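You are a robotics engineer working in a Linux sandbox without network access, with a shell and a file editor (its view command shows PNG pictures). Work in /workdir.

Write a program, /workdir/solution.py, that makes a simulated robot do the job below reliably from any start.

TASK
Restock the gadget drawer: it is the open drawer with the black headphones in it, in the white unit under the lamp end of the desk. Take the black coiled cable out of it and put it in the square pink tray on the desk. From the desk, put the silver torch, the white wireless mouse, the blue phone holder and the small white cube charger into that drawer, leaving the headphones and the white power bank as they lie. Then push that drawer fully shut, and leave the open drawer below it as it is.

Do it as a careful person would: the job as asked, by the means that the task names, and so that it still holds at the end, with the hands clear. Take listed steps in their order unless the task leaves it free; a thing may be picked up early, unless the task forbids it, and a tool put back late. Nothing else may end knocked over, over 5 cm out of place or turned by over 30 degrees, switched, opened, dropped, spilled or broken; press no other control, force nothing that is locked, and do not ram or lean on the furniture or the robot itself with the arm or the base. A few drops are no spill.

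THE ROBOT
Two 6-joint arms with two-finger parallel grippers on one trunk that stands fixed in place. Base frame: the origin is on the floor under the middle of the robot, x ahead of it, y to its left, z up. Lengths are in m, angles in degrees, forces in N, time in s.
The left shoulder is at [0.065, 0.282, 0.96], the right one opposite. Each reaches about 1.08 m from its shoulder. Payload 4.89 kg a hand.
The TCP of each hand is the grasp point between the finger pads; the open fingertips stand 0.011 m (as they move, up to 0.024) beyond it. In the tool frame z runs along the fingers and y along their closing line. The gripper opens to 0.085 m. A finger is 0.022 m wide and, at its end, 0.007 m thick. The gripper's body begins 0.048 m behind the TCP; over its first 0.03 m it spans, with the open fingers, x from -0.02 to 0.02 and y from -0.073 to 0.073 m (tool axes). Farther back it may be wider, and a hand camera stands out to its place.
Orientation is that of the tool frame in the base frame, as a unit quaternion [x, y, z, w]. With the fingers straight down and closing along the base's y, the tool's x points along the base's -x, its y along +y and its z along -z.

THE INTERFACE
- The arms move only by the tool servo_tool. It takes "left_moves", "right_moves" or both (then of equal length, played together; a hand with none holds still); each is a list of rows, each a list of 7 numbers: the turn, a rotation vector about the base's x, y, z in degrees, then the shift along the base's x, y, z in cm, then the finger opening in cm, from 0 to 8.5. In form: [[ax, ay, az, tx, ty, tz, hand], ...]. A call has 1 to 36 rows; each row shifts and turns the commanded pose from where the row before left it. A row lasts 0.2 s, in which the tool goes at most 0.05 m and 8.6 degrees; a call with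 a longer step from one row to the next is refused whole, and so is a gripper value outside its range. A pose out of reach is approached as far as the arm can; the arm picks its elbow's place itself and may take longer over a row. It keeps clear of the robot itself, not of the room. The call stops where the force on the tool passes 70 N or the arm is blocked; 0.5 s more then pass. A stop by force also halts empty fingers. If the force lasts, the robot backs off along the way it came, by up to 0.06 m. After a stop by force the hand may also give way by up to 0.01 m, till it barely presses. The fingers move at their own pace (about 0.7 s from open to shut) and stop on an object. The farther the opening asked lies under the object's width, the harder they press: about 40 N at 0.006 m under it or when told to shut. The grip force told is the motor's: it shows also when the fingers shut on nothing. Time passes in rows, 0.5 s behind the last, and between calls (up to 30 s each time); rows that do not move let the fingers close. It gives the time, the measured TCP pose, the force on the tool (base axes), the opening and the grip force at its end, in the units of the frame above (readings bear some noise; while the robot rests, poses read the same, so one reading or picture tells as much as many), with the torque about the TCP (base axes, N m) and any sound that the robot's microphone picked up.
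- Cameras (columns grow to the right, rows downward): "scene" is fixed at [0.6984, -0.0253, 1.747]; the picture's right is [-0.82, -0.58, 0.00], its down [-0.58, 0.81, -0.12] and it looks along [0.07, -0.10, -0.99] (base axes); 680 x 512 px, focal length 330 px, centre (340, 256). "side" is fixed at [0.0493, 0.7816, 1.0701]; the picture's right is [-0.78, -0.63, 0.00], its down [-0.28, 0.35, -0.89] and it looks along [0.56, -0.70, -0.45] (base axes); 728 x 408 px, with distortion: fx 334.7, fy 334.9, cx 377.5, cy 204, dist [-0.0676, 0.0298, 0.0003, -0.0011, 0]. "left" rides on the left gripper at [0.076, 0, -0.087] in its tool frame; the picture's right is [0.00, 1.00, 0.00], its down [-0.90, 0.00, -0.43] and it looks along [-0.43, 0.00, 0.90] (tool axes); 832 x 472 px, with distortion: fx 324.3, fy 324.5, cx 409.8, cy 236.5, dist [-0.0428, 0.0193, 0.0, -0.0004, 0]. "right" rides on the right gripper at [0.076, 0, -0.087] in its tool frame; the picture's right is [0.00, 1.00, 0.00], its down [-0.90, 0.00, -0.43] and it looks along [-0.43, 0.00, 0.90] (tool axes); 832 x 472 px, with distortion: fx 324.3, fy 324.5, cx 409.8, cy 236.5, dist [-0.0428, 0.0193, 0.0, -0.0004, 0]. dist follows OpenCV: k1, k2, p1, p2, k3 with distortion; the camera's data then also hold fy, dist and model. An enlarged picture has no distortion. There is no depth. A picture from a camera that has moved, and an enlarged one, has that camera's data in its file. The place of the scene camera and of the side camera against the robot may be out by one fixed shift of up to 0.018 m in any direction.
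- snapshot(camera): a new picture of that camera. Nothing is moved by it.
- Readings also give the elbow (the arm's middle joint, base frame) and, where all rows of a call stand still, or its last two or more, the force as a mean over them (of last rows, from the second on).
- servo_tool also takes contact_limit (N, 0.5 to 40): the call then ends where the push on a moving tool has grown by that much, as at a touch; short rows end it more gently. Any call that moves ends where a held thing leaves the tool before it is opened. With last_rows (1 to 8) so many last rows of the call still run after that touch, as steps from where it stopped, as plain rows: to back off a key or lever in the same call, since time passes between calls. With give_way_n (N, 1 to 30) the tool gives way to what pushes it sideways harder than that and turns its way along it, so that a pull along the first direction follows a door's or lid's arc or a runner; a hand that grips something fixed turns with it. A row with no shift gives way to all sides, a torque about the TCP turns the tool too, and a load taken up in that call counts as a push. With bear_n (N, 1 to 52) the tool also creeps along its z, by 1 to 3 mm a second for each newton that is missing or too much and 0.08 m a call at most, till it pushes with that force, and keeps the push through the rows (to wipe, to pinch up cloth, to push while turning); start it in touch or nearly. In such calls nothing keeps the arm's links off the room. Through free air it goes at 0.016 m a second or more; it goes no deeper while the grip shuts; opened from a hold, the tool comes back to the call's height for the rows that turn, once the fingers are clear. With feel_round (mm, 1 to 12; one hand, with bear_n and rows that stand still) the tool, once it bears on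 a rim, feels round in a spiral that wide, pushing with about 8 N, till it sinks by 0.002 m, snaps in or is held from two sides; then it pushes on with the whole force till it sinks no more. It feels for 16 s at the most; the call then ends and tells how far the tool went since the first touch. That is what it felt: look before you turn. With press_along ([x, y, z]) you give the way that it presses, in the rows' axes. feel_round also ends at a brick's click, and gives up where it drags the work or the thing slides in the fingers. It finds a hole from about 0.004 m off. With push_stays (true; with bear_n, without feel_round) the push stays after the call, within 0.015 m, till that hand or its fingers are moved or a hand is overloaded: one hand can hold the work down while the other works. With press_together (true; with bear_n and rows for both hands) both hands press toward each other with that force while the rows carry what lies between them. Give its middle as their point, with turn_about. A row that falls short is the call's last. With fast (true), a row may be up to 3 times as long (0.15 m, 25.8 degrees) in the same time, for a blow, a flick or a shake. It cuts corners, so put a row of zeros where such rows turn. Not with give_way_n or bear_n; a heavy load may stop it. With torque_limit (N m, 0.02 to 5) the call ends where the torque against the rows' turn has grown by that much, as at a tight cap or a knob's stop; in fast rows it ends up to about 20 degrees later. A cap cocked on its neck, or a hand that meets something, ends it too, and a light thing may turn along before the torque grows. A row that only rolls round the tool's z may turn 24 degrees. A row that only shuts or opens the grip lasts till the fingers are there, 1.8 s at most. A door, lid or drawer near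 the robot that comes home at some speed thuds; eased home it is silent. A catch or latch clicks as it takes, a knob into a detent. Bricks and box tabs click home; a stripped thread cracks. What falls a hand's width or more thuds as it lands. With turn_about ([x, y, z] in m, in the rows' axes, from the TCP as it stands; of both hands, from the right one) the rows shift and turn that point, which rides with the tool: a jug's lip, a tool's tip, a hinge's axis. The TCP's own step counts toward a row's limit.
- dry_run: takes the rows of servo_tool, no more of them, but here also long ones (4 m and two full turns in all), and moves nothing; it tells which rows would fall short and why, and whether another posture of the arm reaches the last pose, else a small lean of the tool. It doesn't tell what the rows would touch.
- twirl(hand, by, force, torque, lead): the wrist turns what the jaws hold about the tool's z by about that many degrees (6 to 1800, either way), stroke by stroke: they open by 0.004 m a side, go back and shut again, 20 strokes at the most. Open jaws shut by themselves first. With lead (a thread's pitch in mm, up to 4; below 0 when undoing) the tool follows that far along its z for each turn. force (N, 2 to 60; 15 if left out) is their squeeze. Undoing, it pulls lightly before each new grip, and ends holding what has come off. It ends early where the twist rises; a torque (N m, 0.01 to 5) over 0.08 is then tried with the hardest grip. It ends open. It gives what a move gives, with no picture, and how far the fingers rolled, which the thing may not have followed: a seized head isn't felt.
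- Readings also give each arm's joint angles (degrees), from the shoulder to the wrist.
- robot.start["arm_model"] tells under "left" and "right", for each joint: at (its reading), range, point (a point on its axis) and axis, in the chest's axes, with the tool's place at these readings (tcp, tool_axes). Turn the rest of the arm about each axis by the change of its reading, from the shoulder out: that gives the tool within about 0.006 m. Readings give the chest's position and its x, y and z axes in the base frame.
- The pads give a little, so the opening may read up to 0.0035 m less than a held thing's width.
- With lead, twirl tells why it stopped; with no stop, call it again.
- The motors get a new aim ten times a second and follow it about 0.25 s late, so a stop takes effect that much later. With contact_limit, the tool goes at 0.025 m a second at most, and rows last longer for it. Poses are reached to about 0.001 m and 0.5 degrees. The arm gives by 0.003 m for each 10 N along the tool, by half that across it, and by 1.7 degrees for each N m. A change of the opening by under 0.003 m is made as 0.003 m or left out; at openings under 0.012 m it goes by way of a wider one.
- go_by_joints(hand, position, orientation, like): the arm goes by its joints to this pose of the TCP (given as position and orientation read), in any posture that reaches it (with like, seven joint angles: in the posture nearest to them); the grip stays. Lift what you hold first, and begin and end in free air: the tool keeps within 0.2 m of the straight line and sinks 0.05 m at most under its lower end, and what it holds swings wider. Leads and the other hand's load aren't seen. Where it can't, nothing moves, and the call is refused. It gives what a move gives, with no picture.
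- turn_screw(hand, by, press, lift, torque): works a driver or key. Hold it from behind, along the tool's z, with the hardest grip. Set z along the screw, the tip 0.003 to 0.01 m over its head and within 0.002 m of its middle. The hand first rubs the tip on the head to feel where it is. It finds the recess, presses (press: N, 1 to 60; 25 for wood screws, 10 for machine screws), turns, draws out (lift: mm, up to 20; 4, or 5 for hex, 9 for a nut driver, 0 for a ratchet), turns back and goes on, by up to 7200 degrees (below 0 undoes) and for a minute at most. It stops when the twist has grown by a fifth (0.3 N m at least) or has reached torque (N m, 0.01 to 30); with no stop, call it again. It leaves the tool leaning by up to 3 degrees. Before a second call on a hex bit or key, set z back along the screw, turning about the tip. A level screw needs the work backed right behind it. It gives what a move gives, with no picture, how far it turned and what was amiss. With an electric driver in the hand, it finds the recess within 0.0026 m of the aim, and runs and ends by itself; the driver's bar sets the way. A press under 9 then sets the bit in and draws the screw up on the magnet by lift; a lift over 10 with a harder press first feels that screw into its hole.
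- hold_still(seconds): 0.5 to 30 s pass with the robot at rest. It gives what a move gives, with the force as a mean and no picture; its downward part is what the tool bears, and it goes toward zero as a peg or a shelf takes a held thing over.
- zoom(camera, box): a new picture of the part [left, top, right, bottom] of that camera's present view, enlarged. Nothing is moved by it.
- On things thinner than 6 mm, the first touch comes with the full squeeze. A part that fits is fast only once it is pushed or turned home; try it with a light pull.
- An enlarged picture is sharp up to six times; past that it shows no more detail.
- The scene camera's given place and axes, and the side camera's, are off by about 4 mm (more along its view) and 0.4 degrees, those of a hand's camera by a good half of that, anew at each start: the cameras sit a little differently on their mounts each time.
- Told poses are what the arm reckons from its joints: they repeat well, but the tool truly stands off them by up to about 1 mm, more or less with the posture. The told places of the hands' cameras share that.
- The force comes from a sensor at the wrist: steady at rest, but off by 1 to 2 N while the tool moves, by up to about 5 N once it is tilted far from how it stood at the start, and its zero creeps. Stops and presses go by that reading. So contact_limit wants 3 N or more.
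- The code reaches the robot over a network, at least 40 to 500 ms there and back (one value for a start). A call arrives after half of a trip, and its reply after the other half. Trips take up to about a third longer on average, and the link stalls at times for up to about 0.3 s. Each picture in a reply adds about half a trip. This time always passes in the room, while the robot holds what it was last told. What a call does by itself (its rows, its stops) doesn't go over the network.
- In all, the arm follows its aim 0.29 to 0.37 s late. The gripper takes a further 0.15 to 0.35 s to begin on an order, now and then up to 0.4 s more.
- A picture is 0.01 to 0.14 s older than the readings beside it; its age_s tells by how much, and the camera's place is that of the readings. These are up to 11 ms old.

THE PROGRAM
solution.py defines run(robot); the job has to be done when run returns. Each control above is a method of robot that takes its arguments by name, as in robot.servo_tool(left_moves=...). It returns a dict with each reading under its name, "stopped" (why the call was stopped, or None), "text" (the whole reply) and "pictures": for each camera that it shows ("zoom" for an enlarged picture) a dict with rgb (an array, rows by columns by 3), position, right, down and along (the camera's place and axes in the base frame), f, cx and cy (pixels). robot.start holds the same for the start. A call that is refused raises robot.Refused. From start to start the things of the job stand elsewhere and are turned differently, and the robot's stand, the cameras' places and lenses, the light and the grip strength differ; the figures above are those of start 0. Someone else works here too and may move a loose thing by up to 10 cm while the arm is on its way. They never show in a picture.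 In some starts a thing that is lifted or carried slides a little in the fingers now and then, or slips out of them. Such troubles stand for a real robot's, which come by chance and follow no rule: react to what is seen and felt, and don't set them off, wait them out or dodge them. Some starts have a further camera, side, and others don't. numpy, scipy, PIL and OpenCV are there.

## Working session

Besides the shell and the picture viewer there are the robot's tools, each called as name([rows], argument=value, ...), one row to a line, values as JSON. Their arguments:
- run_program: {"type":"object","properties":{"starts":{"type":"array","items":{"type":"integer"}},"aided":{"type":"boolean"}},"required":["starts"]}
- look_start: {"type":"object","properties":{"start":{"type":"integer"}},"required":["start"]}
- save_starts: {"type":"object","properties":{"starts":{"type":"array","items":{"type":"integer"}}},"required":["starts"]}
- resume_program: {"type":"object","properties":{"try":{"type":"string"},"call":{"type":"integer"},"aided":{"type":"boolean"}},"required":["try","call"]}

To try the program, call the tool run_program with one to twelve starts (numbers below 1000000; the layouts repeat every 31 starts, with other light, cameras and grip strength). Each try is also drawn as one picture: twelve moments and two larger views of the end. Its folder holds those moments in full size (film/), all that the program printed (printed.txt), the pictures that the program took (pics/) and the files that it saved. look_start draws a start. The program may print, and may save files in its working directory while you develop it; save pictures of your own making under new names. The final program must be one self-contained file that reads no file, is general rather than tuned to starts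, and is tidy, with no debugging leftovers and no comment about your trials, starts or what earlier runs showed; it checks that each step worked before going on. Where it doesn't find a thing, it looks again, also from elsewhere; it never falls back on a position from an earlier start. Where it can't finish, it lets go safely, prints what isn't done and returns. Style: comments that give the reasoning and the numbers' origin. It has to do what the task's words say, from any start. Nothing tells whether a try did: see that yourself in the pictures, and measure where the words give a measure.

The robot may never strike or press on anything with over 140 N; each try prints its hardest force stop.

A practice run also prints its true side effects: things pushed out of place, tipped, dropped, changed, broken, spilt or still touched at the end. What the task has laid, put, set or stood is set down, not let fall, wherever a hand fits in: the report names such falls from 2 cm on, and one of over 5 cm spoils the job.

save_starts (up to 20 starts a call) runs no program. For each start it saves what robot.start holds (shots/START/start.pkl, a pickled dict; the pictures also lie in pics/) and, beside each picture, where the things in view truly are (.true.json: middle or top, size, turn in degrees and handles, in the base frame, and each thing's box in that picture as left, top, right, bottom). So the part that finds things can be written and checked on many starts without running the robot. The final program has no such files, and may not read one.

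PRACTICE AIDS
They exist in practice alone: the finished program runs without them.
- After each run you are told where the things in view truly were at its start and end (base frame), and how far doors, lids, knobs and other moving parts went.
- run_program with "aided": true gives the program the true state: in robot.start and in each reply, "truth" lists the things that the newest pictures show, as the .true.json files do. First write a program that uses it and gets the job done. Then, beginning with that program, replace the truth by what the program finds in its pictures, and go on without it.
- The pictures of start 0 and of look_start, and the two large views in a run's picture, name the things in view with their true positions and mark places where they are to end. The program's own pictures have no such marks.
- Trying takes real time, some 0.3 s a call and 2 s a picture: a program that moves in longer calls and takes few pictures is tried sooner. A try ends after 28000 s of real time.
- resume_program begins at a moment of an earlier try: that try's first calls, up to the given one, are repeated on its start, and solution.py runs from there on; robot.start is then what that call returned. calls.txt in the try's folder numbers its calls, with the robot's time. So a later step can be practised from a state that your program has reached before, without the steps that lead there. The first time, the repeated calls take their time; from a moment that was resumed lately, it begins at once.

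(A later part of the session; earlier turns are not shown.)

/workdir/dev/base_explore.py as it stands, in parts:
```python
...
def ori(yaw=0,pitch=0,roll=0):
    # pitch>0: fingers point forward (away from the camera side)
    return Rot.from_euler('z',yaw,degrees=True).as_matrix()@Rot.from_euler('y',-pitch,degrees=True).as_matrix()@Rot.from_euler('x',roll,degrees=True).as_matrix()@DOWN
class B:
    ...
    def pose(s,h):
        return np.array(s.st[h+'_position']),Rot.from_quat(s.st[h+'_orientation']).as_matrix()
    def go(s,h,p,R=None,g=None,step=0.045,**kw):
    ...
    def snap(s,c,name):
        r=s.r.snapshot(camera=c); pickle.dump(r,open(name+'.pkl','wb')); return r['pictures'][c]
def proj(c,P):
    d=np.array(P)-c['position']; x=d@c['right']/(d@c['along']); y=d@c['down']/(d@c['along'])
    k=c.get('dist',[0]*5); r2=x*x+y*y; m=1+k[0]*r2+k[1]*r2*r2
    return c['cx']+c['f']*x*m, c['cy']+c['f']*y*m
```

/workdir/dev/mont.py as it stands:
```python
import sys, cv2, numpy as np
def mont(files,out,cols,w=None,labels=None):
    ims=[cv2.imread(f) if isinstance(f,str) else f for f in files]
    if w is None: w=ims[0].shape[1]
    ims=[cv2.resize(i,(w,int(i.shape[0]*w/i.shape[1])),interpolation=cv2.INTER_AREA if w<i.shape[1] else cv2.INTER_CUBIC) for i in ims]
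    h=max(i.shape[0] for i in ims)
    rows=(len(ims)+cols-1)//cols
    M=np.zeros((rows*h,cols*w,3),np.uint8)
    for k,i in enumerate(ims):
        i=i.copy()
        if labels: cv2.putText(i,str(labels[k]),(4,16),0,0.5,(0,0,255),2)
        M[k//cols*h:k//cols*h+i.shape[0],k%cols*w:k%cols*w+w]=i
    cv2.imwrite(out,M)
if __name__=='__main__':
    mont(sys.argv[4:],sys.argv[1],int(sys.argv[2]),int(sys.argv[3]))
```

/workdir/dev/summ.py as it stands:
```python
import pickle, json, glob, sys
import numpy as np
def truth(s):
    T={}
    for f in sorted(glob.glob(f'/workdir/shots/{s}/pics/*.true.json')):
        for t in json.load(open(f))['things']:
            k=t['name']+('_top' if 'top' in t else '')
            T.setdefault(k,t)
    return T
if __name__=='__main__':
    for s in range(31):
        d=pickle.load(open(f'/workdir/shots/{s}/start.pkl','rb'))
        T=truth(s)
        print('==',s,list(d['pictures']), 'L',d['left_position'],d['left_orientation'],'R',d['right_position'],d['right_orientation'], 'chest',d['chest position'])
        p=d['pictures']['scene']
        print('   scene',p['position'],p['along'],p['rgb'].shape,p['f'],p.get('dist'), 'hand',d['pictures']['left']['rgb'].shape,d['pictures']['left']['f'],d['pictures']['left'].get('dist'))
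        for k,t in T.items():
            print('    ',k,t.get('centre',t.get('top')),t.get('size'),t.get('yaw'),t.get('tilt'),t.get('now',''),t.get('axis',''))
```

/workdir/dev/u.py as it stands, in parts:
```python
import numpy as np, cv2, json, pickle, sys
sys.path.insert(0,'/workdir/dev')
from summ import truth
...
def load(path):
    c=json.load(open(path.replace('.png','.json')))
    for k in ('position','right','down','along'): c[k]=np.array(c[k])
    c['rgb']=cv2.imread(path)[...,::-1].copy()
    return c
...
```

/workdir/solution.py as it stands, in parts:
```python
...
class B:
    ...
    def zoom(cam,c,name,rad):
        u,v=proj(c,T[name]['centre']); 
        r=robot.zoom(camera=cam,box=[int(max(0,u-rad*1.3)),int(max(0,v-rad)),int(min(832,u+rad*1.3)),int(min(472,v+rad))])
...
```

View /workdir/v/a.png

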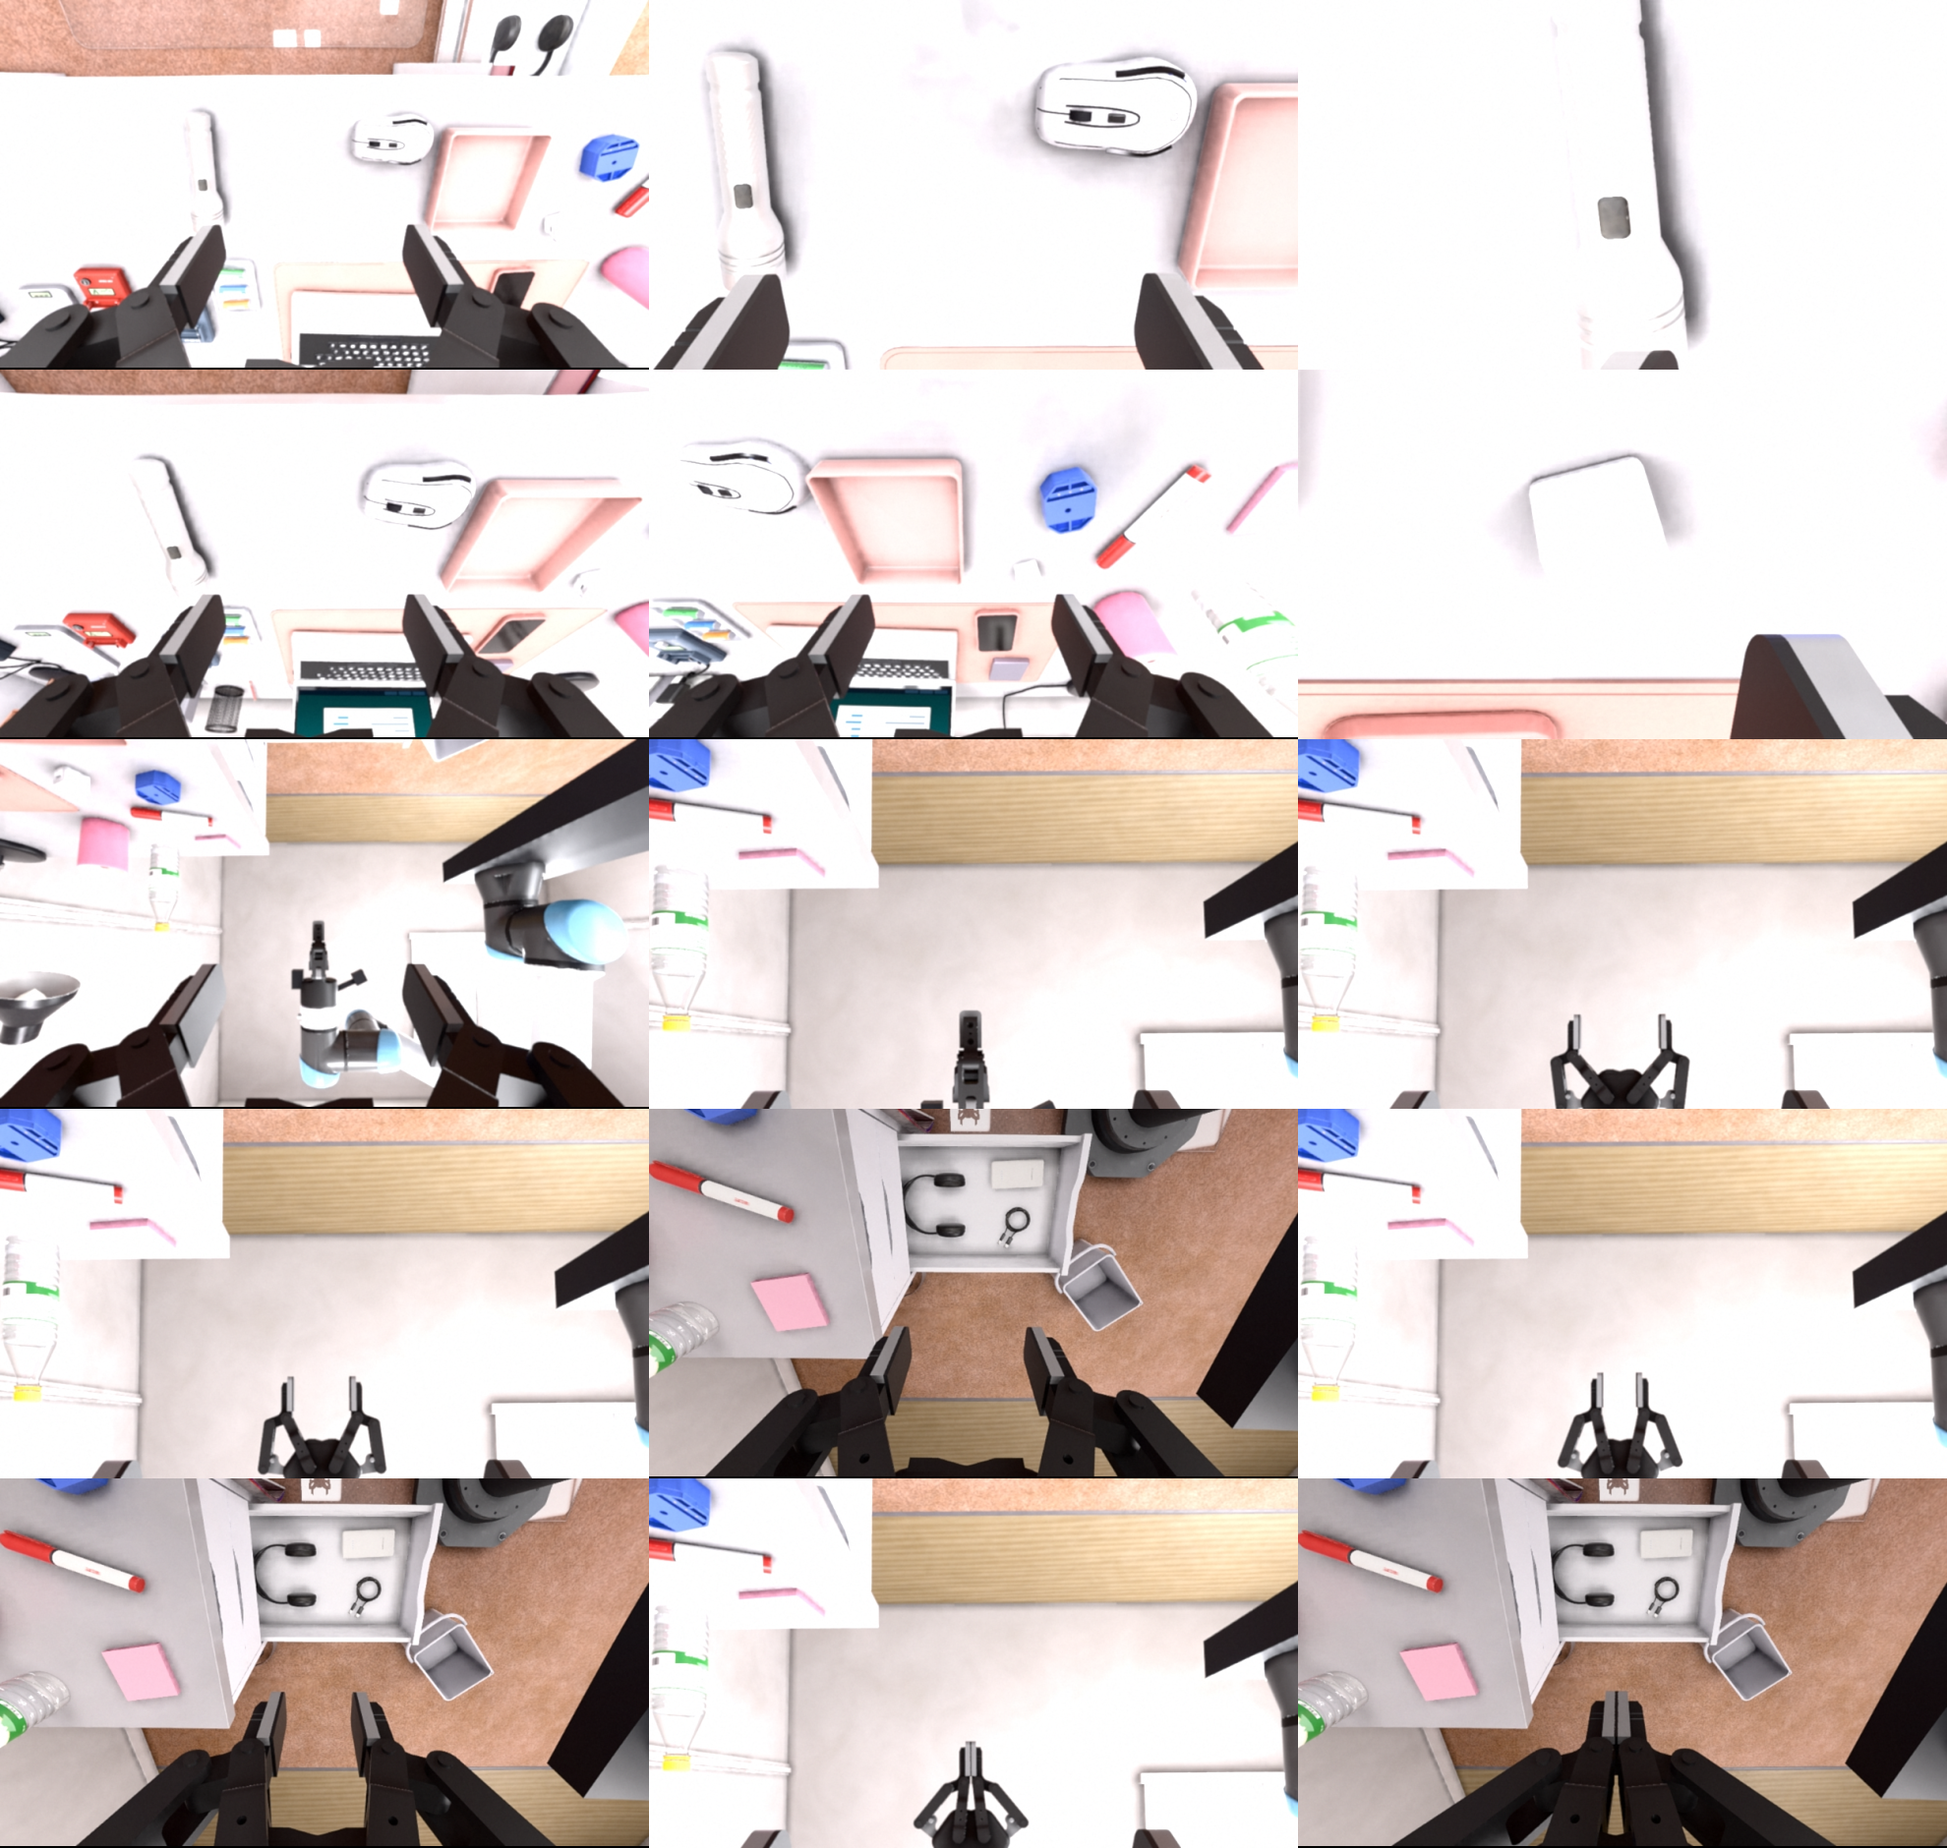

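```bash
cd /workdir && cat dev/base_explore.py > solution.py; cat >> solution.py <<'E'
def run(robot):
    b=B(robot)
    tr=robot.start['truth']; tr=tr['things'] if isinstance(tr,dict) else tr
    T={t['name']:t for t in tr if 'centre' in t}
    dr=T['left unit middle drawer']['centre']; o=np.array([dr[0]-0.608,dr[1]-0.25,0])
    b.go('left',[0.50,0.45,0.90],ori(0))
    b.go('right',[0.50,-0.1,1.05],ori(90,60))
    c=b.snap('right','d')
    u,v=proj(c,[0.5,0.45,1.03]); box=[int(u-150),int(v-100),int(u+150),int(v+100)]
    robot.zoom(camera='right',box=box)
    b.go('left',[0.50,0.45,0.90],ori(90))
    robot.zoom(camera='right',box=box)
    for g in (6,3.5,0):
        b.st=robot.servo_tool(left_moves=[[0,0,0,0,0,0,g]])
        robot.zoom(camera='right',box=box)
    b.g['left']=0
    b.go('right',[0.50,-0.2,1.05],ori(0,0))
    b.go('left',o+[0.5,0.25,0.8],ori(0))
    b.go('left',o+[0.42,0.25,0.62],ori(0))
    b.snap('left','e')
    b.go('left',o+[0.30,0.25,0.50],ori(0))
    b.snap('left','e')
    b.go('left',o+[0.30,0.25,0.385],ori(0),step=0.02)
    b.snap('left','e')
    def show():
        r=robot.hold_still(seconds=0.5)
        t=[t for t in (r['truth']['things'] if isinstance(r['truth'],dict) else r['truth']) if 'middle drawer' in t['name'] and 'now' in t]
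        print('   F',b.st['left_force'],r['left_force'],r['left_position'],[x['now'] for x in t])
    b.go('left',o+[0.345,0.25,0.385],ori(0),step=0.005,contact_limit=5); show()
    for x in (0.40,0.5,0.6):
        b.go('left',o+[x,0.25,0.385],ori(0),step=0.01); show()
    b.go('left',o+[0.55,0.25,0.385],ori(0),step=0.02)
    b.go('left',o+[0.55,0.25,0.36],ori(0,45),step=0.02)
    b.snap('left','e')
    b.go('left',o+[0.69,0.25,0.36],ori(0,45),step=0.01); show()
    b.snap('left','e')
    for x in (0.70,0.705,0.71,0.715,0.72,0.725,0.73,0.735):
        b.go('left',o+[x,0.25,0.36],ori(0,45),step=0.003,contact_limit=25); show(); print(b.st['text'].split('chest axes')[-1][60:])
        if b.st['left_force'][0]<-30: break
    b.go('left',o+[0.60,0.25,0.42],ori(0,45),step=0.02)
    b.snap('left','e')
    b.go('left',o+[0.55,0.25,0.6],ori(0,0),step=0.03)
    b.snap('left','e')
E
```

```text
(no output)
```

run_program(starts=[2], aided=true)

```text
start 2: the program ran to its end; ended at 164 s after 80 calls; force stops 0; side effects: none; picture: runs/005_start2/film.png
truly, at the start (base frame, m): coiled cable middle [0.419, 0.314, 0.294], turned -140.0 degrees; pink tray top [0.775, -0.07, 0.737], turned -90.0 degrees; torch middle [0.718, -0.43, 0.756], turned -156.0 degrees; inside of the left unit middle drawer top [0.525, 0.25, 0.287], turned -90.0 degrees; white wireless mouse middle [0.715, -0.2, 0.751], turned -90.0 degrees; blue phone holder middle [0.695, 0.041, 0.745], turned -95.0 degrees; small white charger middle [0.898, -0.019, 0.747], turned 24.0 degrees; left unit middle drawer middle [0.508, 0.25, 0.331], slid to 0.41 (shut 0.0, open 0.42); wireless mouse scroll wheel middle [0.715, -0.227, 0.756], turned to 0.0 degrees (shut 0.0, open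 360.0); sticky notes middle [0.74, 0.33, 0.739], turned -82.0 degrees; lid middle [0.89, 0.36, 0.944], turned -90.0 degrees; marker pen middle [0.77, 0.19, 0.743], turned -20.0 degrees; pink tray middle [0.775, -0.07, 0.749], turned -90.0 degrees; water bottle middle [0.89, 0.36, 0.84], turned -90.0 degrees; mug middle [0.95, 0.25, 0.781], turned 50.0 degrees
truly, at the end (base frame, m): coiled cable middle [0.419, 0.314, 0.294], turned -140.0 degrees; pink tray top [0.775, -0.07, 0.737], turned -90.0 degrees; torch middle [0.718, -0.43, 0.756], turned -156.0 degrees; inside of the left unit middle drawer top [0.525, 0.25, 0.287], turned -90.0 degrees; white wireless mouse middle [0.715, -0.2, 0.751], turned -90.0 degrees; blue phone holder middle [0.695, 0.041, 0.745], turned -95.0 degrees; small white charger middle [0.898, -0.019, 0.747], turned 24.0 degrees; left unit middle drawer middle [0.508, 0.25, 0.331], slid to 0.41 (shut 0.0, open 0.42); headphones middle [0.6, 0.25, 0.324], turned -90.0 degrees; power bank middle [0.37, 0.17, 0.295], turned -87.0 degrees; sticky notes middle [0.74, 0.33, 0.739], turned -82.0 degrees; marker pen middle [0.77, 0.19, 0.743], turned -20.0 degrees; wireless mouse scroll wheel middle [0.715, -0.227, 0.756], turned to 0.0 degrees (shut 0.0, open 360.0); watch band box lid middle [0.561, 0.18, 0.2], turned to -0.0 degrees (shut 0.0, open 170.0); left unit second drawer middle [0.517, 0.25, 0.179], slid to 0.4013 (shut 0.0, open 0.42); pink tray middle [0.775, -0.07, 0.749], turned -90.0 degrees
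truly, parts that move: left unit middle drawer slides from 0 (shut) to 420 (open) mm: 410 at the start, 410 to 410 on the way, 410 at the end; wireless mouse scroll wheel turns from 0 (shut) to 360 (open) degrees: 0 at the start, 0 to 0 on the way, 0 at the end; watch band box lid turns from 0 (shut) to 170 (open) degrees: -0 at the start, -0 to -0 on the way, -0 at the end; left unit second drawer slides from 0 (shut) to 420 (open) mm: 401.3 at the start, 401.3 to 401.3 on the way, 401.3 at the end
, 0.0, 151.0, 211.4, 89.7, 7.5]
left go [0.62 0.25 0.36] -> [0.3057, 0.2499, 0.5943] None clock 89.7 [] real 1.11 q [7.8, 60.2, 0.0, 151.0, 211.4, 89.7, 7.5]
left go [0.62 0.25 0.36] -> [0.3057, 0.2499, 0.5943] None clock 90.7 [] real 1.11 q [7.8, 60.2, 0.0, 151.0, 211.4, 89.7, 7.5]
left go [0.62 0.25 0.36] -> [0.3057, 0.2499, 0.5943] None clock 91.7 [] real 0.98 q [7.8, 60.2, 0.0, 151.0, 211.4, 89.7, 7.5]
   F [-0.1, 0.2, -0.3] [-0.1, 0.3, -0.7] [0.3057, 0.2499, 0.5943] [0.41]

left go [0.625 0.25  0.36 ] -> [0.3057, 0.2499, 0.5943] None clock 93.9 [] real 1.19 q [7.8, 60.2, 0.0, 151.0, 211.4, 89.7, 7.5]
left go [0.625 0.25  0.36 ] -> [0.3057, 0.2499, 0.5943] None clock 94.9 [] real 1.01 q [7.8, 60.2, 0.0, 151.0, 211.4, 89.7, 7.5]
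left go [0.625 0.25  0.36 ] -> [0.3057, 0.2499, 0.5943] None clock 95.9 [] real 1.05 q [7.8, 60.2, 0.0, 151.0, 211.4, 89.7, 7.5]
left go [0.625 0.25  0.36 ] -> [0.3057, 0.2499, 0.5943] None clock 97.0 [] real 0.93 q [7.8, 60.2, 0.0, 151.0, 211.4, 89.7, 7.5]
   F [-0.3, 0.5, 0.0] [-0.4, 0.2, -0.5] [0.3057, 0.2499, 0.5943] [0.41]

left go [0.63 0.25 0.36] -> [0.3057, 0.2499, 0.5943] None clock 106.1 [] real 6.08 q [7.8, 60.2, 0.0, 151.0, 211.4, 89.7, 7.5]
left go [0.63 0.25 0.36] -> [0.3057, 0.2499, 0.5943] None clock 114.2 [] real 5.64 q [7.8, 60.2, 0.0, 151.0, 211.4, 89.7, 7.5]
left go [0.63 0.25 0.36] -> [0.3057, 0.2499, 0.5943] None clock 122.2 [] real 5.79 q [7.8, 60.2, 0.0, 151.0, 211.4, 89.7, 7.5]
left go [0.63 0.25 0.36] -> [0.3057, 0.2499, 0.5943] None clock 128.2 [] real 4.3 q [7.8, 60.2, 0.0, 151.0, 211.4, 89.7, 7.5]
   F [0.3, -0.4, 0.0] [0.2, -0.3, -0.2] [0.3057, 0.2499, 0.5943] [0.41]

left go [0.635 0.25  0.36 ] -> [0.3057, 0.2499, 0.5943] None clock 137.4 [] real 6.08 q [7.8, 60.2, 0.0, 151.0, 211.4, 89.7, 7.5]
left go [0.635 0.25  0.36 ] -> [0.3057, 0.2499, 0.5943] None clock 145.4 [] real 6.14 q [7.8, 60.2, 0.0, 151.0, 211.4, 89.7, 7.5]
left go [0.635 0.25  0.36 ] -> [0.3057, 0.2499, 0.5943] None clock 153.4 [] real 6.03 q [7.8, 60.2, 0.0, 151.0, 211.4, 89.7, 7.5]
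left go [0.635 0.25  0.36 ] -> [0.3057, 0.2499, 0.5943] None clock 159.7 [] real 4.55 q [7.8, 60.2, 0.0, 151.0, 211.4, 89.7, 7.5]
   F [0.2, -0.3, -0.4] [0.0, 0.0, -0.5] [0.3057, 0.2499, 0.5943] [0.41]

left go [0.5  0.25 0.42] -> [0.3057, 0.2499, 0.5943] None clock 161.9 [] real 0.84 q [7.8, 60.2, 0.0, 151.0, 211.4, 89.7, 7.5]
left go [0.45 0.25 0.6 ] -> [0.4508, 0.2497, 0.5998] None clock 163.9 [] real 1.66 q [5.2, 49.9, 0.0, 133.0, 182.8, 90.0, 5.4]
```

```bash
cd /workdir/runs/005_start2; head -14 printed.txt | cut -c1-260; cd pics;  python3 - <<'E'
import sys,glob; sys.path.insert(0,'/workdir/dev')
from u import *
fs=sorted(glob.glob('*zoom.png')); print(fs)
ims=[]
for f in fs:
    c=load(f); res=0.0005
    Z,X=np.meshgrid(np.arange(1.22,0.86,-res),np.arange(0.36,0.62,res),indexing='ij')
    uv=proj(c,np.stack([X,np.full_like(X,0.45),Z],-1)).astype(np.float32)
    im=cv2.remap(c['rgb'][...,::-1].copy(),uv[...,0],uv[...,1],cv2.INTER_CUBIC)
    im=(255*(im/255.)**0.6).astype(np.uint8)
    for z in np.arange(-0.02,0.32,0.02):
        i=int(round((1.22-0.9-z)/res)); im[i:i+1,::3]=(255,0,0); cv2.putText(im,f'{z:.2f}',(0,i-2),0,0.4,(0,0,255),1)
    for x in np.arange(-0.12,0.12,0.02):
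        j=int(round((x+0.5-0.36)/res)); im[::3,j:j+1]=(255,0,0); cv2.putText(im,f'{x*100:.0f}',(j+1,10),0,0.4,(0,0,255),1)
    ims.append(im)
cv2.imwrite('/workdir/v/a.png',np.hstack([ims[i] for i in (0,1,3,4)]))
E
```

```text
left go [0.5  0.45 0.9 ] -> [0.4997, 0.4501, 0.8997] None clock 1.6 [] real 1.25 q [-21.7, 1.6, 0.0, 126.7, 128.3, 89.8, -21.8]
right go [ 0.5  -0.1   1.05] -> [0.4993, -0.1003, 1.05] None clock 5.3 [] real 2.62 q [-3.1, -0.2, 0.0, 121.8, 116.6, 30.1, -96.0]
left go [0.5  0.45 0.9 ] -> [0.4998, 0.4501, 0.8998] None clock 8.9 [] real 2.43 q [-21.6, 1.6, 0.0, 126.6, 128.2, 90.0, 68.5]
right go [ 0.5  -0.2   1.05] -> [0.4995, -0.1994, 1.05] None clock 18.4 [] real 2.88 q [10.6, -1.3, 0.0, 105.0, 103.9, 89.5, 10.5]
left go [0.4  0.25 0.8 ] -> [0.3996, 0.2499, 0.8001] None clock 21.6 [] real 2.75 q [6.2, 7.9, 0.0, 141.8, 149.6, 90.3, 6.3]
left go [0.32 0.25 0.62] -> [0.3207, 0.2498, 0.6209] None clock 23.4 [] real 1.54 q [7.1, 51.7, 0.0, 151.4, 203.1, 89.3, 6.8]
left go [0.2  0.25 0.5 ] -> [0.3031, 0.2497, 0.603] None clock 24.7 [] real 0.93 q [7.8, 58.4, 0.0, 152.1, 210.7, 89.6, 7.6]
left go [0.2   0.25  0.385] -> [0.3032, 0.2498, 0.6019] None clock 25.9 [] real 0.98 q [7.8, 58.7, 0.0, 152.0, 210.9, 89.7, 7.5]
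left go [0.245 0.25  0.385] -> [0.3032, 0.2498, 0.6019] None clock 27.2 [] real 1.13 q [7.8, 58.7, 0.0, 152.0, 210.9, 89.7, 7.5]
left go [0.245 0.25  0.385] -> [0.3031, 0.2498, 0.6019] None clock 28.2 [] real 0.83 q [7.8, 58.7, 0.0, 152.0, 210.9, 89.7, 7.5]
   F [-0.2, 0.4, -0.2] [-0.4, 0.4, -0.5] [0.3032, 0.2498, 0.6019] [0.41]
left go [0.3   0.25  0.385] -> [0.3032, 0.25, 0.6009] None clock 30.4 [] real 1.17 q [7.8, 58.9, 0.0, 151.9, 211.0, 89.7, 7.5]
   F [0.0, 0.2, -0.3] [-0.5, 0.0, -0.4] [0.3031, 0.25, 0.6009] [0.41]
left go [0.4   0.25  0.385] -> [0.3058, 0.2498, 0.5944] None clock 32.8 [] real 1.17 q [7.8, 60.2, 0.0, 151.0, 211.4, 89.7, 7.5]
['005_zoom.png', '007_zoom.png', '010_zoom.png', '012_zoom.png', '014_zoom.png']
```

View /workdir/v/a.png

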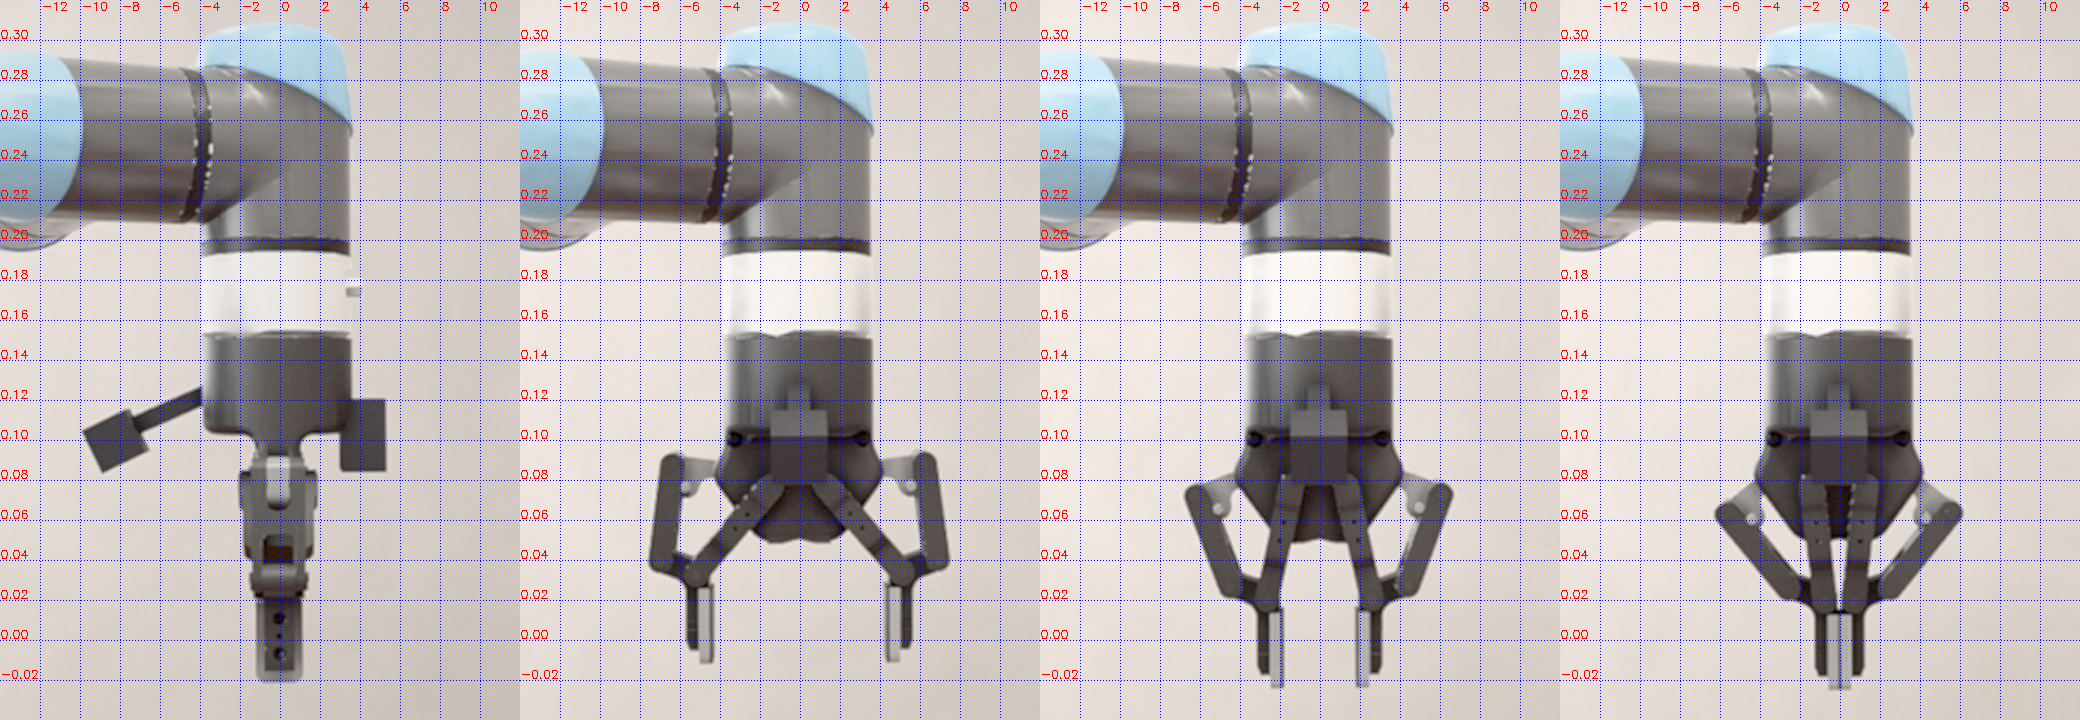

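```bash
cd /workdir && cat dev/base_explore.py > solution.py; cat >> solution.py <<'E'
def run(robot):
    b=B(robot)
    b.go('left',[0.45,0.25,0.8],ori(0))
    b.go('left',[0.45,0.25,0.5],ori(0))
    def dry(pts):
        p0,R0=b.pose('left'); rows=[]
        for p,R in pts:
            w=Rot.from_matrix(R@R0.T).as_rotvec(degrees=True); rows.append([*map(float,w),*map(float,(np.array(p)-p0)*100),8.5]); p0,R0=np.array(p),R
        r=robot.dry_run(left_moves=rows); return r
    r=dry([([0.3,0.25,0.6],ori(0))]); print({k:v for k,v in r.items() if k!='truth'})
    for y in (0.15,0.25,0.35):
      for pitch in (-30,-15,0,15,30):
        for z in (0.385,0.46):
            t=dry([([0.45,y,z],ori(0,pitch)),([0.12,y,z],ori(0,pitch))])['text']
            print(y,pitch,z,t[:170].replace('left hand would fall short',''))
    b.go('left',[0.40,0.25,0.62],ori(0))
    r=b.go('left',[0.25,0.25,0.62],ori(0),step=0.01); print(r['text'][-600:]); print(list(r))
    robot.snapshot(camera='side');robot.snapshot(camera='scene')
    b.go('left',[0.50,0.35,1.0],ori(0))
    b.go('left',[0.45,0.35,1.0],ori(0,-40))
    b.snap('left','a')
    b.go('left',[0.50,0.35,0.6],ori(0,0))
    b.go('left',[0.45,0.35,0.6],ori(90,0))
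    b.go('left',[0.45,0.35,0.6],ori(160,30))
    b.snap('left','b')
E
```

```text
(no output)
```

run_program(starts=[2], aided=true)

```text
start 2: the program ran to its end; ended at 28 s after 44 calls; force stops 0; side effects: none; picture: runs/006_start2/film.png
truly, at the start (base frame, m): coiled cable middle [0.419, 0.314, 0.294], turned -140.0 degrees; pink tray top [0.775, -0.07, 0.737], turned -90.0 degrees; torch middle [0.718, -0.43, 0.756], turned -156.0 degrees; inside of the left unit middle drawer top [0.525, 0.25, 0.287], turned -90.0 degrees; white wireless mouse middle [0.715, -0.2, 0.751], turned -90.0 degrees; blue phone holder middle [0.695, 0.041, 0.745], turned -95.0 degrees; small white charger middle [0.898, -0.019, 0.747], turned 24.0 degrees; left unit middle drawer middle [0.508, 0.25, 0.331], slid to 0.41 (shut 0.0, open 0.42); wireless mouse scroll wheel middle [0.715, -0.227, 0.756], turned to 0.0 degrees (shut 0.0, open 360.0); sticky notes middle [0.74, 0.33, 0.739], turned -82.0 degrees; lid middle [0.89, 0.36, 0.944], turned -90.0 degrees; marker pen middle [0.77, 0.19, 0.743], turned -20.0 degrees; pink tray middle [0.775, -0.07, 0.749], turned -90.0 degrees; water bottle middle [0.89, 0.36, 0.84], turned -90.0 degrees; mug middle [0.95, 0.25, 0.781], turned 50.0 degrees
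truly, at the end (base frame, m): coiled cable middle [0.419, 0.314, 0.294], turned -140.0 degrees; pink tray top [0.775, -0.07, 0.737], turned -90.0 degrees; torch middle [0.718, -0.43, 0.756], turned -156.0 degrees; inside of the left unit middle drawer top [0.525, 0.25, 0.287], turned -90.0 degrees; white wireless mouse middle [0.715, -0.2, 0.751], turned -90.0 degrees; blue phone holder middle [0.695, 0.041, 0.745], turned -95.0 degrees; small white charger middle [0.898, -0.019, 0.747], turned 24.0 degrees; left unit middle drawer middle [0.508, 0.25, 0.331], slid to 0.41 (shut 0.0, open 0.42); wireless mouse scroll wheel middle [0.715, -0.227, 0.756], turned to 0.0 degrees (shut 0.0, open 360.0); headphones middle [0.6, 0.25, 0.324], turned -90.0 degrees; sticky notes middle [0.74, 0.33, 0.739], turned -82.0 degrees; pink tray middle [0.775, -0.07, 0.749], turned -90.0 degrees; power bank middle [0.37, 0.17, 0.295], turned -87.0 degrees; marker pen middle [0.77, 0.19, 0.743], turned -20.0 degrees; left unit second drawer middle [0.517, 0.25, 0.179], slid to 0.4013 (shut 0.0, open 0.42); watch band box lid middle [0.561, 0.18, 0.2], turned to -0.0 degrees (shut 0.0, open 170.0)
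truly, parts that move: left unit middle drawer slides from 0 (shut) to 420 (open) mm: 410 at the start, 410 to 410 on the way, 410 at the end; wireless mouse scroll wheel turns from 0 (shut) to 360 (open) degrees: 0 at the start, 0 to 0 on the way, 0 at the end; left unit second drawer slides from 0 (shut) to 420 (open) mm: 401.3 at the start, 401.3 to 401.3 on the way, 401.3 at the end; watch band box lid turns from 0 (shut) to 170 (open) degrees: -0 at the start, -0 to -0 on the way, -0 at the end
r posture reaches the last pose from here; i
0.35 15 0.46 : row 2 (row 2: the arm would meet the robot's body; short by 0.251 m and 0.0 degrees; no clear posture reaches the last pose from here)
0.35 30 0.385 : row 2 (row 2: joint 2 at its end (1 is at the shoulder); short by 0.272 m and 0.0 degrees; no clear posture reaches the last pose from here; i
0.35 30 0.46 : row 2 (row 2: joint 2, 4 at its end (1 is at the shoulder); short by 0.234 m and 0.0 degrees; no clear posture reaches the last pose from here
left go [0.4  0.25 0.62] -> [0.4005, 0.2506, 0.6193] None clock 10.4 [] real 1.09 q [5.8, 47.2, 0.0, 141.1, 188.4, 90.0, 6.2]
left go [0.25 0.25 0.62] -> [0.2984, 0.2501, 0.62] None clock 13.6 [] real 2.52 q [8.2, 54.4, 0.0, 153.8, 208.2, 90.0, 8.2]
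of reach, approached as far as the arm can: row 12 (row 12: the arm would meet the robot's body; short by 0.009 m and 0.0 degrees)
right_position: [0.5386, -0.1546, 0.9966]
right_orientation: [-0.002, 1.0, 0.0, 0.0]
right_force: [0.1, -0.4, -0.7]
right_wrist_torque: [0.06, 0.02, 0.0]
right_gripper_width: 0.0851
right_gripper_force: 0.0
right_joint angles: [14.8, 8.8, 0.0, 102.3, 111.1, 90.0, 14.7]
right_elbow: [0.1211, -0.397, 1.38]
left joints allow a turn about the tool's z of: [180.0, -160.0]
chest position: [0.0, 0.0001, 0.96]
chest axes: [[1.0, 0.0, 0.0], [0.0, 1.0, 0.0], [0.0, 0.0, 1.0]]
['stopped', 'text', 'clock', 'left_position', 'left_orientation', 'left_force', 'left_wrist_torque', 'left_gripper_width', 'left_gripper_force', 'left_joint angles', 'left_elbow', 'left hand out of reach, approached as far as the arm can', 'right_position', 'right_orientation', 'right_force', 'right_wrist_torque', 'right_gripper_width', 'right_gripper_force', 'right_joint angles', 'right_elbow', "left joints allow a turn about the tool's z of", 'chest position', 'chest axes', 'truth', 'pictures']
left go [0.5  0.35 1.  ] -> [0.5, 0.3502, 0.9998] None clock 16.9 [] real 2.33 q [-8.5, -5.5, 0.0, 116.6, 111.1, 90.0, -8.6]
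left go [0.45 0.35 1.  ] -> [0.4507, 0.35, 1.0007] None clock 18.7 [] real 1.53 q [-6.8, 11.7, 0.0, 97.1, 69.0, 94.4, -5.4]
left go [0.5  0.35 0.6 ] -> [0.4997, 0.3498, 0.5998] None clock 21.6 [] real 2.03 q [-8.5, 49.8, 0.0, 130.1, 179.7, 90.0, -8.3]
left go [0.45 0.35 0.6 ] -> [0.4508, 0.3498, 0.5997] None clock 24.8 [] real 2.64 q [-9.6, 50.5, 0.0, 137.4, 187.8, 90.0, 80.3]
left go [0.45 0.35 0.6 ] -> [0.4495, 0.3501, 0.5998] None clock 27.6 [] real 2.09 q [-2.6, 49.1, 0.0, 117.8, 138.7, 101.2, 160.4]
```

```bash
cd /workdir/runs/006_start2; cat printed.txt | cut -c1-330; ls pics
```

```text
left go [0.45 0.25 0.8 ] -> [0.4496, 0.2504, 0.8004] None clock 2.0 [] real 1.55 q [5.2, 12.8, 0.0, 135.0, 147.9, 90.0, 5.1]
left go [0.45 0.25 0.5 ] -> [0.4499, 0.2495, 0.5] None clock 4.2 [] real 1.71 q [5.3, 67.3, 0.0, 125.7, 192.9, 90.0, 5.2]
{'stopped': None, 'text': 'every row is in reach', 'every row is in reach': '', 'pictures': {}}
0.15 -30 0.385 every row is in reach
0.15 -30 0.46 : row 2 (row 2: the arm would meet the robot's body; short by 0.059 m and 0.0 degrees; no clear posture reaches the last pose from here; it does
0.15 -15 0.385 every row is in reach
0.15 -15 0.46 : row 2 (row 2: the arm would meet the robot's body; short by 0.127 m and 0.0 degrees; no clear posture reaches the last pose from here; it does
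0.15 0 0.385 every row is in reach
0.15 0 0.46 : row 2 (row 2: the arm would meet the robot's body; short by 0.183 m and 0.0 degrees; no clear posture reaches the last pose from here)
0.15 15 0.385 : row 2 (row 2: the arm would meet the robot's body; short by 0.027 m and 0.0 degrees; no clear posture reaches the last pose from here; it does
0.15 15 0.46 : row 2 (row 2: the arm would meet the robot's body; short by 0.155 m and 0.0 degrees; no clear posture reaches the last pose from here)
0.15 30 0.385 : row 2 (row 2: the arm would meet the robot's body; short by 0.13 m and 0.0 degrees; no clear posture reaches the last pose from here; it does 
0.15 30 0.46 : row 2 (row 2: the arm would meet the robot's body; short by 0.111 m and 0.0 degrees; no clear posture reaches the last pose from here)
0.25 -30 0.385 every row is in reach
0.25 -30 0.46 : row 2 (row 2: the arm would meet the robot's body; short by 0.066 m and 0.0 degrees; no clear posture reaches the last pose from here; it does
0.25 -15 0.385 every row is in reach
0.25 -15 0.46 : row 2 (row 2: the arm would meet the robot's body; short by 0.133 m and 0.0 degrees; no clear posture reaches the last pose from here; it does
0.25 0 0.385 : row 2 (row 2: joint 2 at its end (1 is at the shoulder); short by 0.03 m and 0.0 degrees; another posture of the arm reaches the last pose)
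0.25 0 0.46 : row 2 (row 2: the arm would meet the robot's body; short by 0.194 m and 0.0 degrees; no clear posture reaches the last pose from here)
0.25 15 0.385 : row 2 (row 2: joint 2 at its end (1 is at the shoulder); short by 0.114 m and 0.0 degrees; another posture of the arm reaches the last pose)
0.25 15 0.46 : row 2 (row 2: the arm would meet the robot's body; short by 0.19 m and 0.0 degrees; no clear posture reaches the last pose from here)
0.25 30 0.385 : row 2 (row 2: joint 2 at its end (1 is at the shoulder); short by 0.205 m and 0.0 degrees; no clear posture reaches the last pose from here; i
0.25 30 0.46 : row 2 (row 2: joint 2, 4 at its end (1 is at the shoulder); short by 0.136 m and 0.0 degrees; no clear posture reaches the last pose from here
0.35 -30 0.385 every row is in reach
0.35 -30 0.46 : row 2 (row 2: the arm would meet the robot's body; short by 0.099 m and 0.0 degrees; no clear posture reaches the last pose from here; it does
0.35 -15 0.385 : row 2 (row 2: joint 2 at its end (1 is at the shoulder); short by 0.049 m and 0.0 degrees; another posture of the arm reaches the last pose)
0.35 -15 0.46 : row 2 (row 2: the arm would meet the robot's body; short by 0.165 m and 0.0 degrees; no clear posture reaches the last pose from here)
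0.35 0 0.385 : row 2 (row 2: joint 2 at its end (1 is at the shoulder); short by 0.119 m and 0.0 degrees; no clear posture reaches the last pose from here; i
0.35 0 0.46 : row 2 (row 2: the arm would meet the robot's body; short by 0.221 m and 0.0 degrees; no clear posture reaches the last pose from here; it does
0.35 15 0.385 : row 2 (row 2: joint 2 at its end (1 is at the shoulder); short by 0.194 m and 0.0 degrees; no clear posture reaches the last pose from here; i
0.35 15 0.46 : row 2 (row 2: the arm would meet the robot's body; short by 0.251 m and 0.0 degrees; no clear posture reaches the last pose from here)
0.35 30 0.385 : row 2 (row 2: joint 2 at its end (1 is at the shoulder); short by 0.272 m and 0.0 degrees; no clear posture reaches the last pose from here; i
0.35 30 0.46 : row 2 (row 2: joint 2, 4 at its end (1 is at the shoulder); short by 0.234 m and 0.0 degrees; no clear posture reaches the last pose from here
left go [0.4  0.25 0.62] -> [0.4005, 0.2506, 0.6193] None clock 10.4 [] real 1.09 q [5.8, 47.2, 0.0, 141.1, 188.4, 90.0, 6.2]
left go [0.25 0.25 0.62] -> [0.2984, 0.2501, 0.62] None clock 13.6 [] real 2.52 q [8.2, 54.4, 0.0, 153.8, 208.2, 90.0, 8.2]
of reach, approached as far as the arm can: row 12 (row 12: the arm would meet the robot's body; short by 0.009 m and 0.0 degrees)
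right_position: [0.5386, -0.1546, 0.9966]
right_orientation: [-0.002, 1.0, 0.0, 0.0]
right_force: [0.1, -0.4, -0.7]
right_wrist_torque: [0.06, 0.02, 0.0]
right_gripper_width: 0.0851
right_gripper_force: 0.0
right_joint angles: [14.8, 8.8, 0.0, 102.3, 111.1, 90.0, 14.7]
right_elbow: [0.1211, -0.397, 1.38]
left joints allow a turn about the tool's z of: [180.0, -160.0]
chest position: [0.0, 0.0001, 0.96]
chest axes: [[1.0, 0.0, 0.0], [0.0, 1.0, 0.0], [0.0, 0.0, 1.0]]
['stopped', 'text', 'clock', 'left_position', 'left_orientation', 'left_force', 'left_wrist_torque', 'left_gripper_width', 'left_gripper_force', 'left_joint angles', 'left_elbow', 'left hand out of reach, approached as far as the arm can', 'right_position', 'right_orientation', 'right_force', 'right_wrist_torque', 'right_gripper
left go [0.5  0.35 1.  ] -> [0.5, 0.3502, 0.9998] None clock 16.9 [] real 2.33 q [-8.5, -5.5, 0.0, 116.6, 111.1, 90.0, -8.6]
left go [0.45 0.35 1.  ] -> [0.4507, 0.35, 1.0007] None clock 18.7 [] real 1.53 q [-6.8, 11.7, 0.0, 97.1, 69.0, 94.4, -5.4]
left go [0.5  0.35 0.6 ] -> [0.4997, 0.3498, 0.5998] None clock 21.6 [] real 2.03 q [-8.5, 49.8, 0.0, 130.1, 179.7, 90.0, -8.3]
left go [0.45 0.35 0.6 ] -> [0.4508, 0.3498, 0.5997] None clock 24.8 [] real 2.64 q [-9.6, 50.5, 0.0, 137.4, 187.8, 90.0, 80.3]
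left go [0.45 0.35 0.6 ] -> [0.4495, 0.3501, 0.5998] None clock 27.6 [] real 2.09 q [-2.6, 49.1, 0.0, 117.8, 138.7, 101.2, 160.4]
000_left.json
000_left.png
000_right.json
000_right.png
000_scene.json
000_scene.png
000_side.json
000_side.png
038_side.json
038_side.png
039_scene.json
039_scene.png
042_left.json
042_left.png
048_left.json
048_left.png
```

```bash
cd /workdir && cat dev/base_explore.py > solution.py; cat >> solution.py <<'E'
def run(robot):
    b=B(robot)
    def tr(r,*names):
        t=r['truth']; t=t['things'] if isinstance(t,dict) else t
        for x in t:
            if any(n in x['name'] for n in names) and 'centre' in x: print('    T',{k:v for k,v in x.items() if k not in('box','handles','axis','shut_open','moves')})
    def grip(h,g):
        b.g[h]=g; b.st=robot.servo_tool(**{h+'_moves':[[0,0,0,0,0,0,g]]}); print('  grip',g,b.st[h+'_gripper_width'],b.st[h+'_gripper_force'],b.st[h+'_force'],b.st['stopped'],b.st['clock'])
    def look(h,*n):
        r=robot.snapshot(camera=h); tr(r,*n); print('   F',r[h+'_force'],r[h+'_wrist_torque'],r[h+'_gripper_width'])
    b.go('right',[0.6,-0.4,1.0],ori(0))
    b.go('left',[0.5,0.28,0.8],ori(76,20),g=3.2)
    b.go('left',[0.447,0.32,0.45],ori(76,20)); look('left','cable')
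    b.go('left',[0.447,0.316,0.33],ori(76,20)); look('left','cable')
    b.go('left',[0.447,0.312,0.3155],ori(76,20),step=0.005,contact_limit=5); look('left','cable')
    grip('left',0); look('left','cable')
    b.go('left',[0.447,0.312,0.45]); look('left','cable')
    b.go('left',[0.55,0.25,0.85],ori(-10,20)); look('left','cable')
    b.go('left',[0.80,0.1,0.85],ori(-10,20))
    b.go('left',[0.88,-0.10,0.80],ori(-10,20)); look('left','cable')
    b.go('left',[0.88,-0.10,0.755],ori(-10,20),step=0.004,contact_limit=4); look('left','cable'); print(b.st['text'][-500:])
    grip('left',2.8); look('left','cable')
    b.go('left',[0.86,-0.09,0.85]); look('left','cable')
    b.go('left',[0.55,0.25,0.9],ori(0))
    # torch
    grip('right',6)
    b.go('right',[0.834,-0.46,0.86],ori(18)); look('right','torch')
    b.go('right',[0.834,-0.46,0.762],ori(18),step=0.02); look('right','torch')
    grip('right',1.5); look('right','torch')
    b.go('right',[0.834,-0.46,0.84]); look('right','torch')
    b.go('right',[0.83,-0.30,0.80],ori(0)); look('right','torch')
    b.go('right',[0.83,-0.30,0.75],ori(0),step=0.004,contact_limit=4); look('right','torch')
    grip('right',5); look('right','torch')
    b.go('right',[0.83,-0.30,0.86]); robot.hold_still(seconds=5); look('right','torch')
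    b.go('right',[0.6,-0.4,1.0],ori(0))
    # push
    grip('left',0)
    b.go('left',[0.45,0.25,0.55],ori(0,-15))
    b.go('left',[0.30,0.25,0.47],ori(0,-15)); look('left','drawer')
    b.go('left',[0.30,0.25,0.39],ori(0,0),step=0.02)
    b.go('left',[0.345,0.25,0.39],ori(0),step=0.004,contact_limit=4); look('left','drawer')
    for x in (0.40,0.5,0.6):
        b.go('left',[x,0.25,0.39],ori(0),step=0.01); print('   F',b.st['left_force'])
    look('left','drawer')
    b.go('left',[0.55,0.25,0.39],ori(0),step=0.02)
    b.go('left',[0.55,0.25,0.36],ori(0,45),step=0.02)
    b.go('left',[0.69,0.25,0.36],ori(0,45),step=0.01); look('left','drawer')
    b.go('left',[0.76,0.25,0.36],ori(0,45),step=0.004,contact_limit=20); look('left','drawer'); print(b.st['text'][-500:])
    b.go('left',[0.60,0.25,0.42],ori(0,45),step=0.02);look('left','drawer')
    b.go('left',[0.55,0.25,0.6],ori(0,0),step=0.03);look('left','drawer')
E
```

```text
(no output)
```

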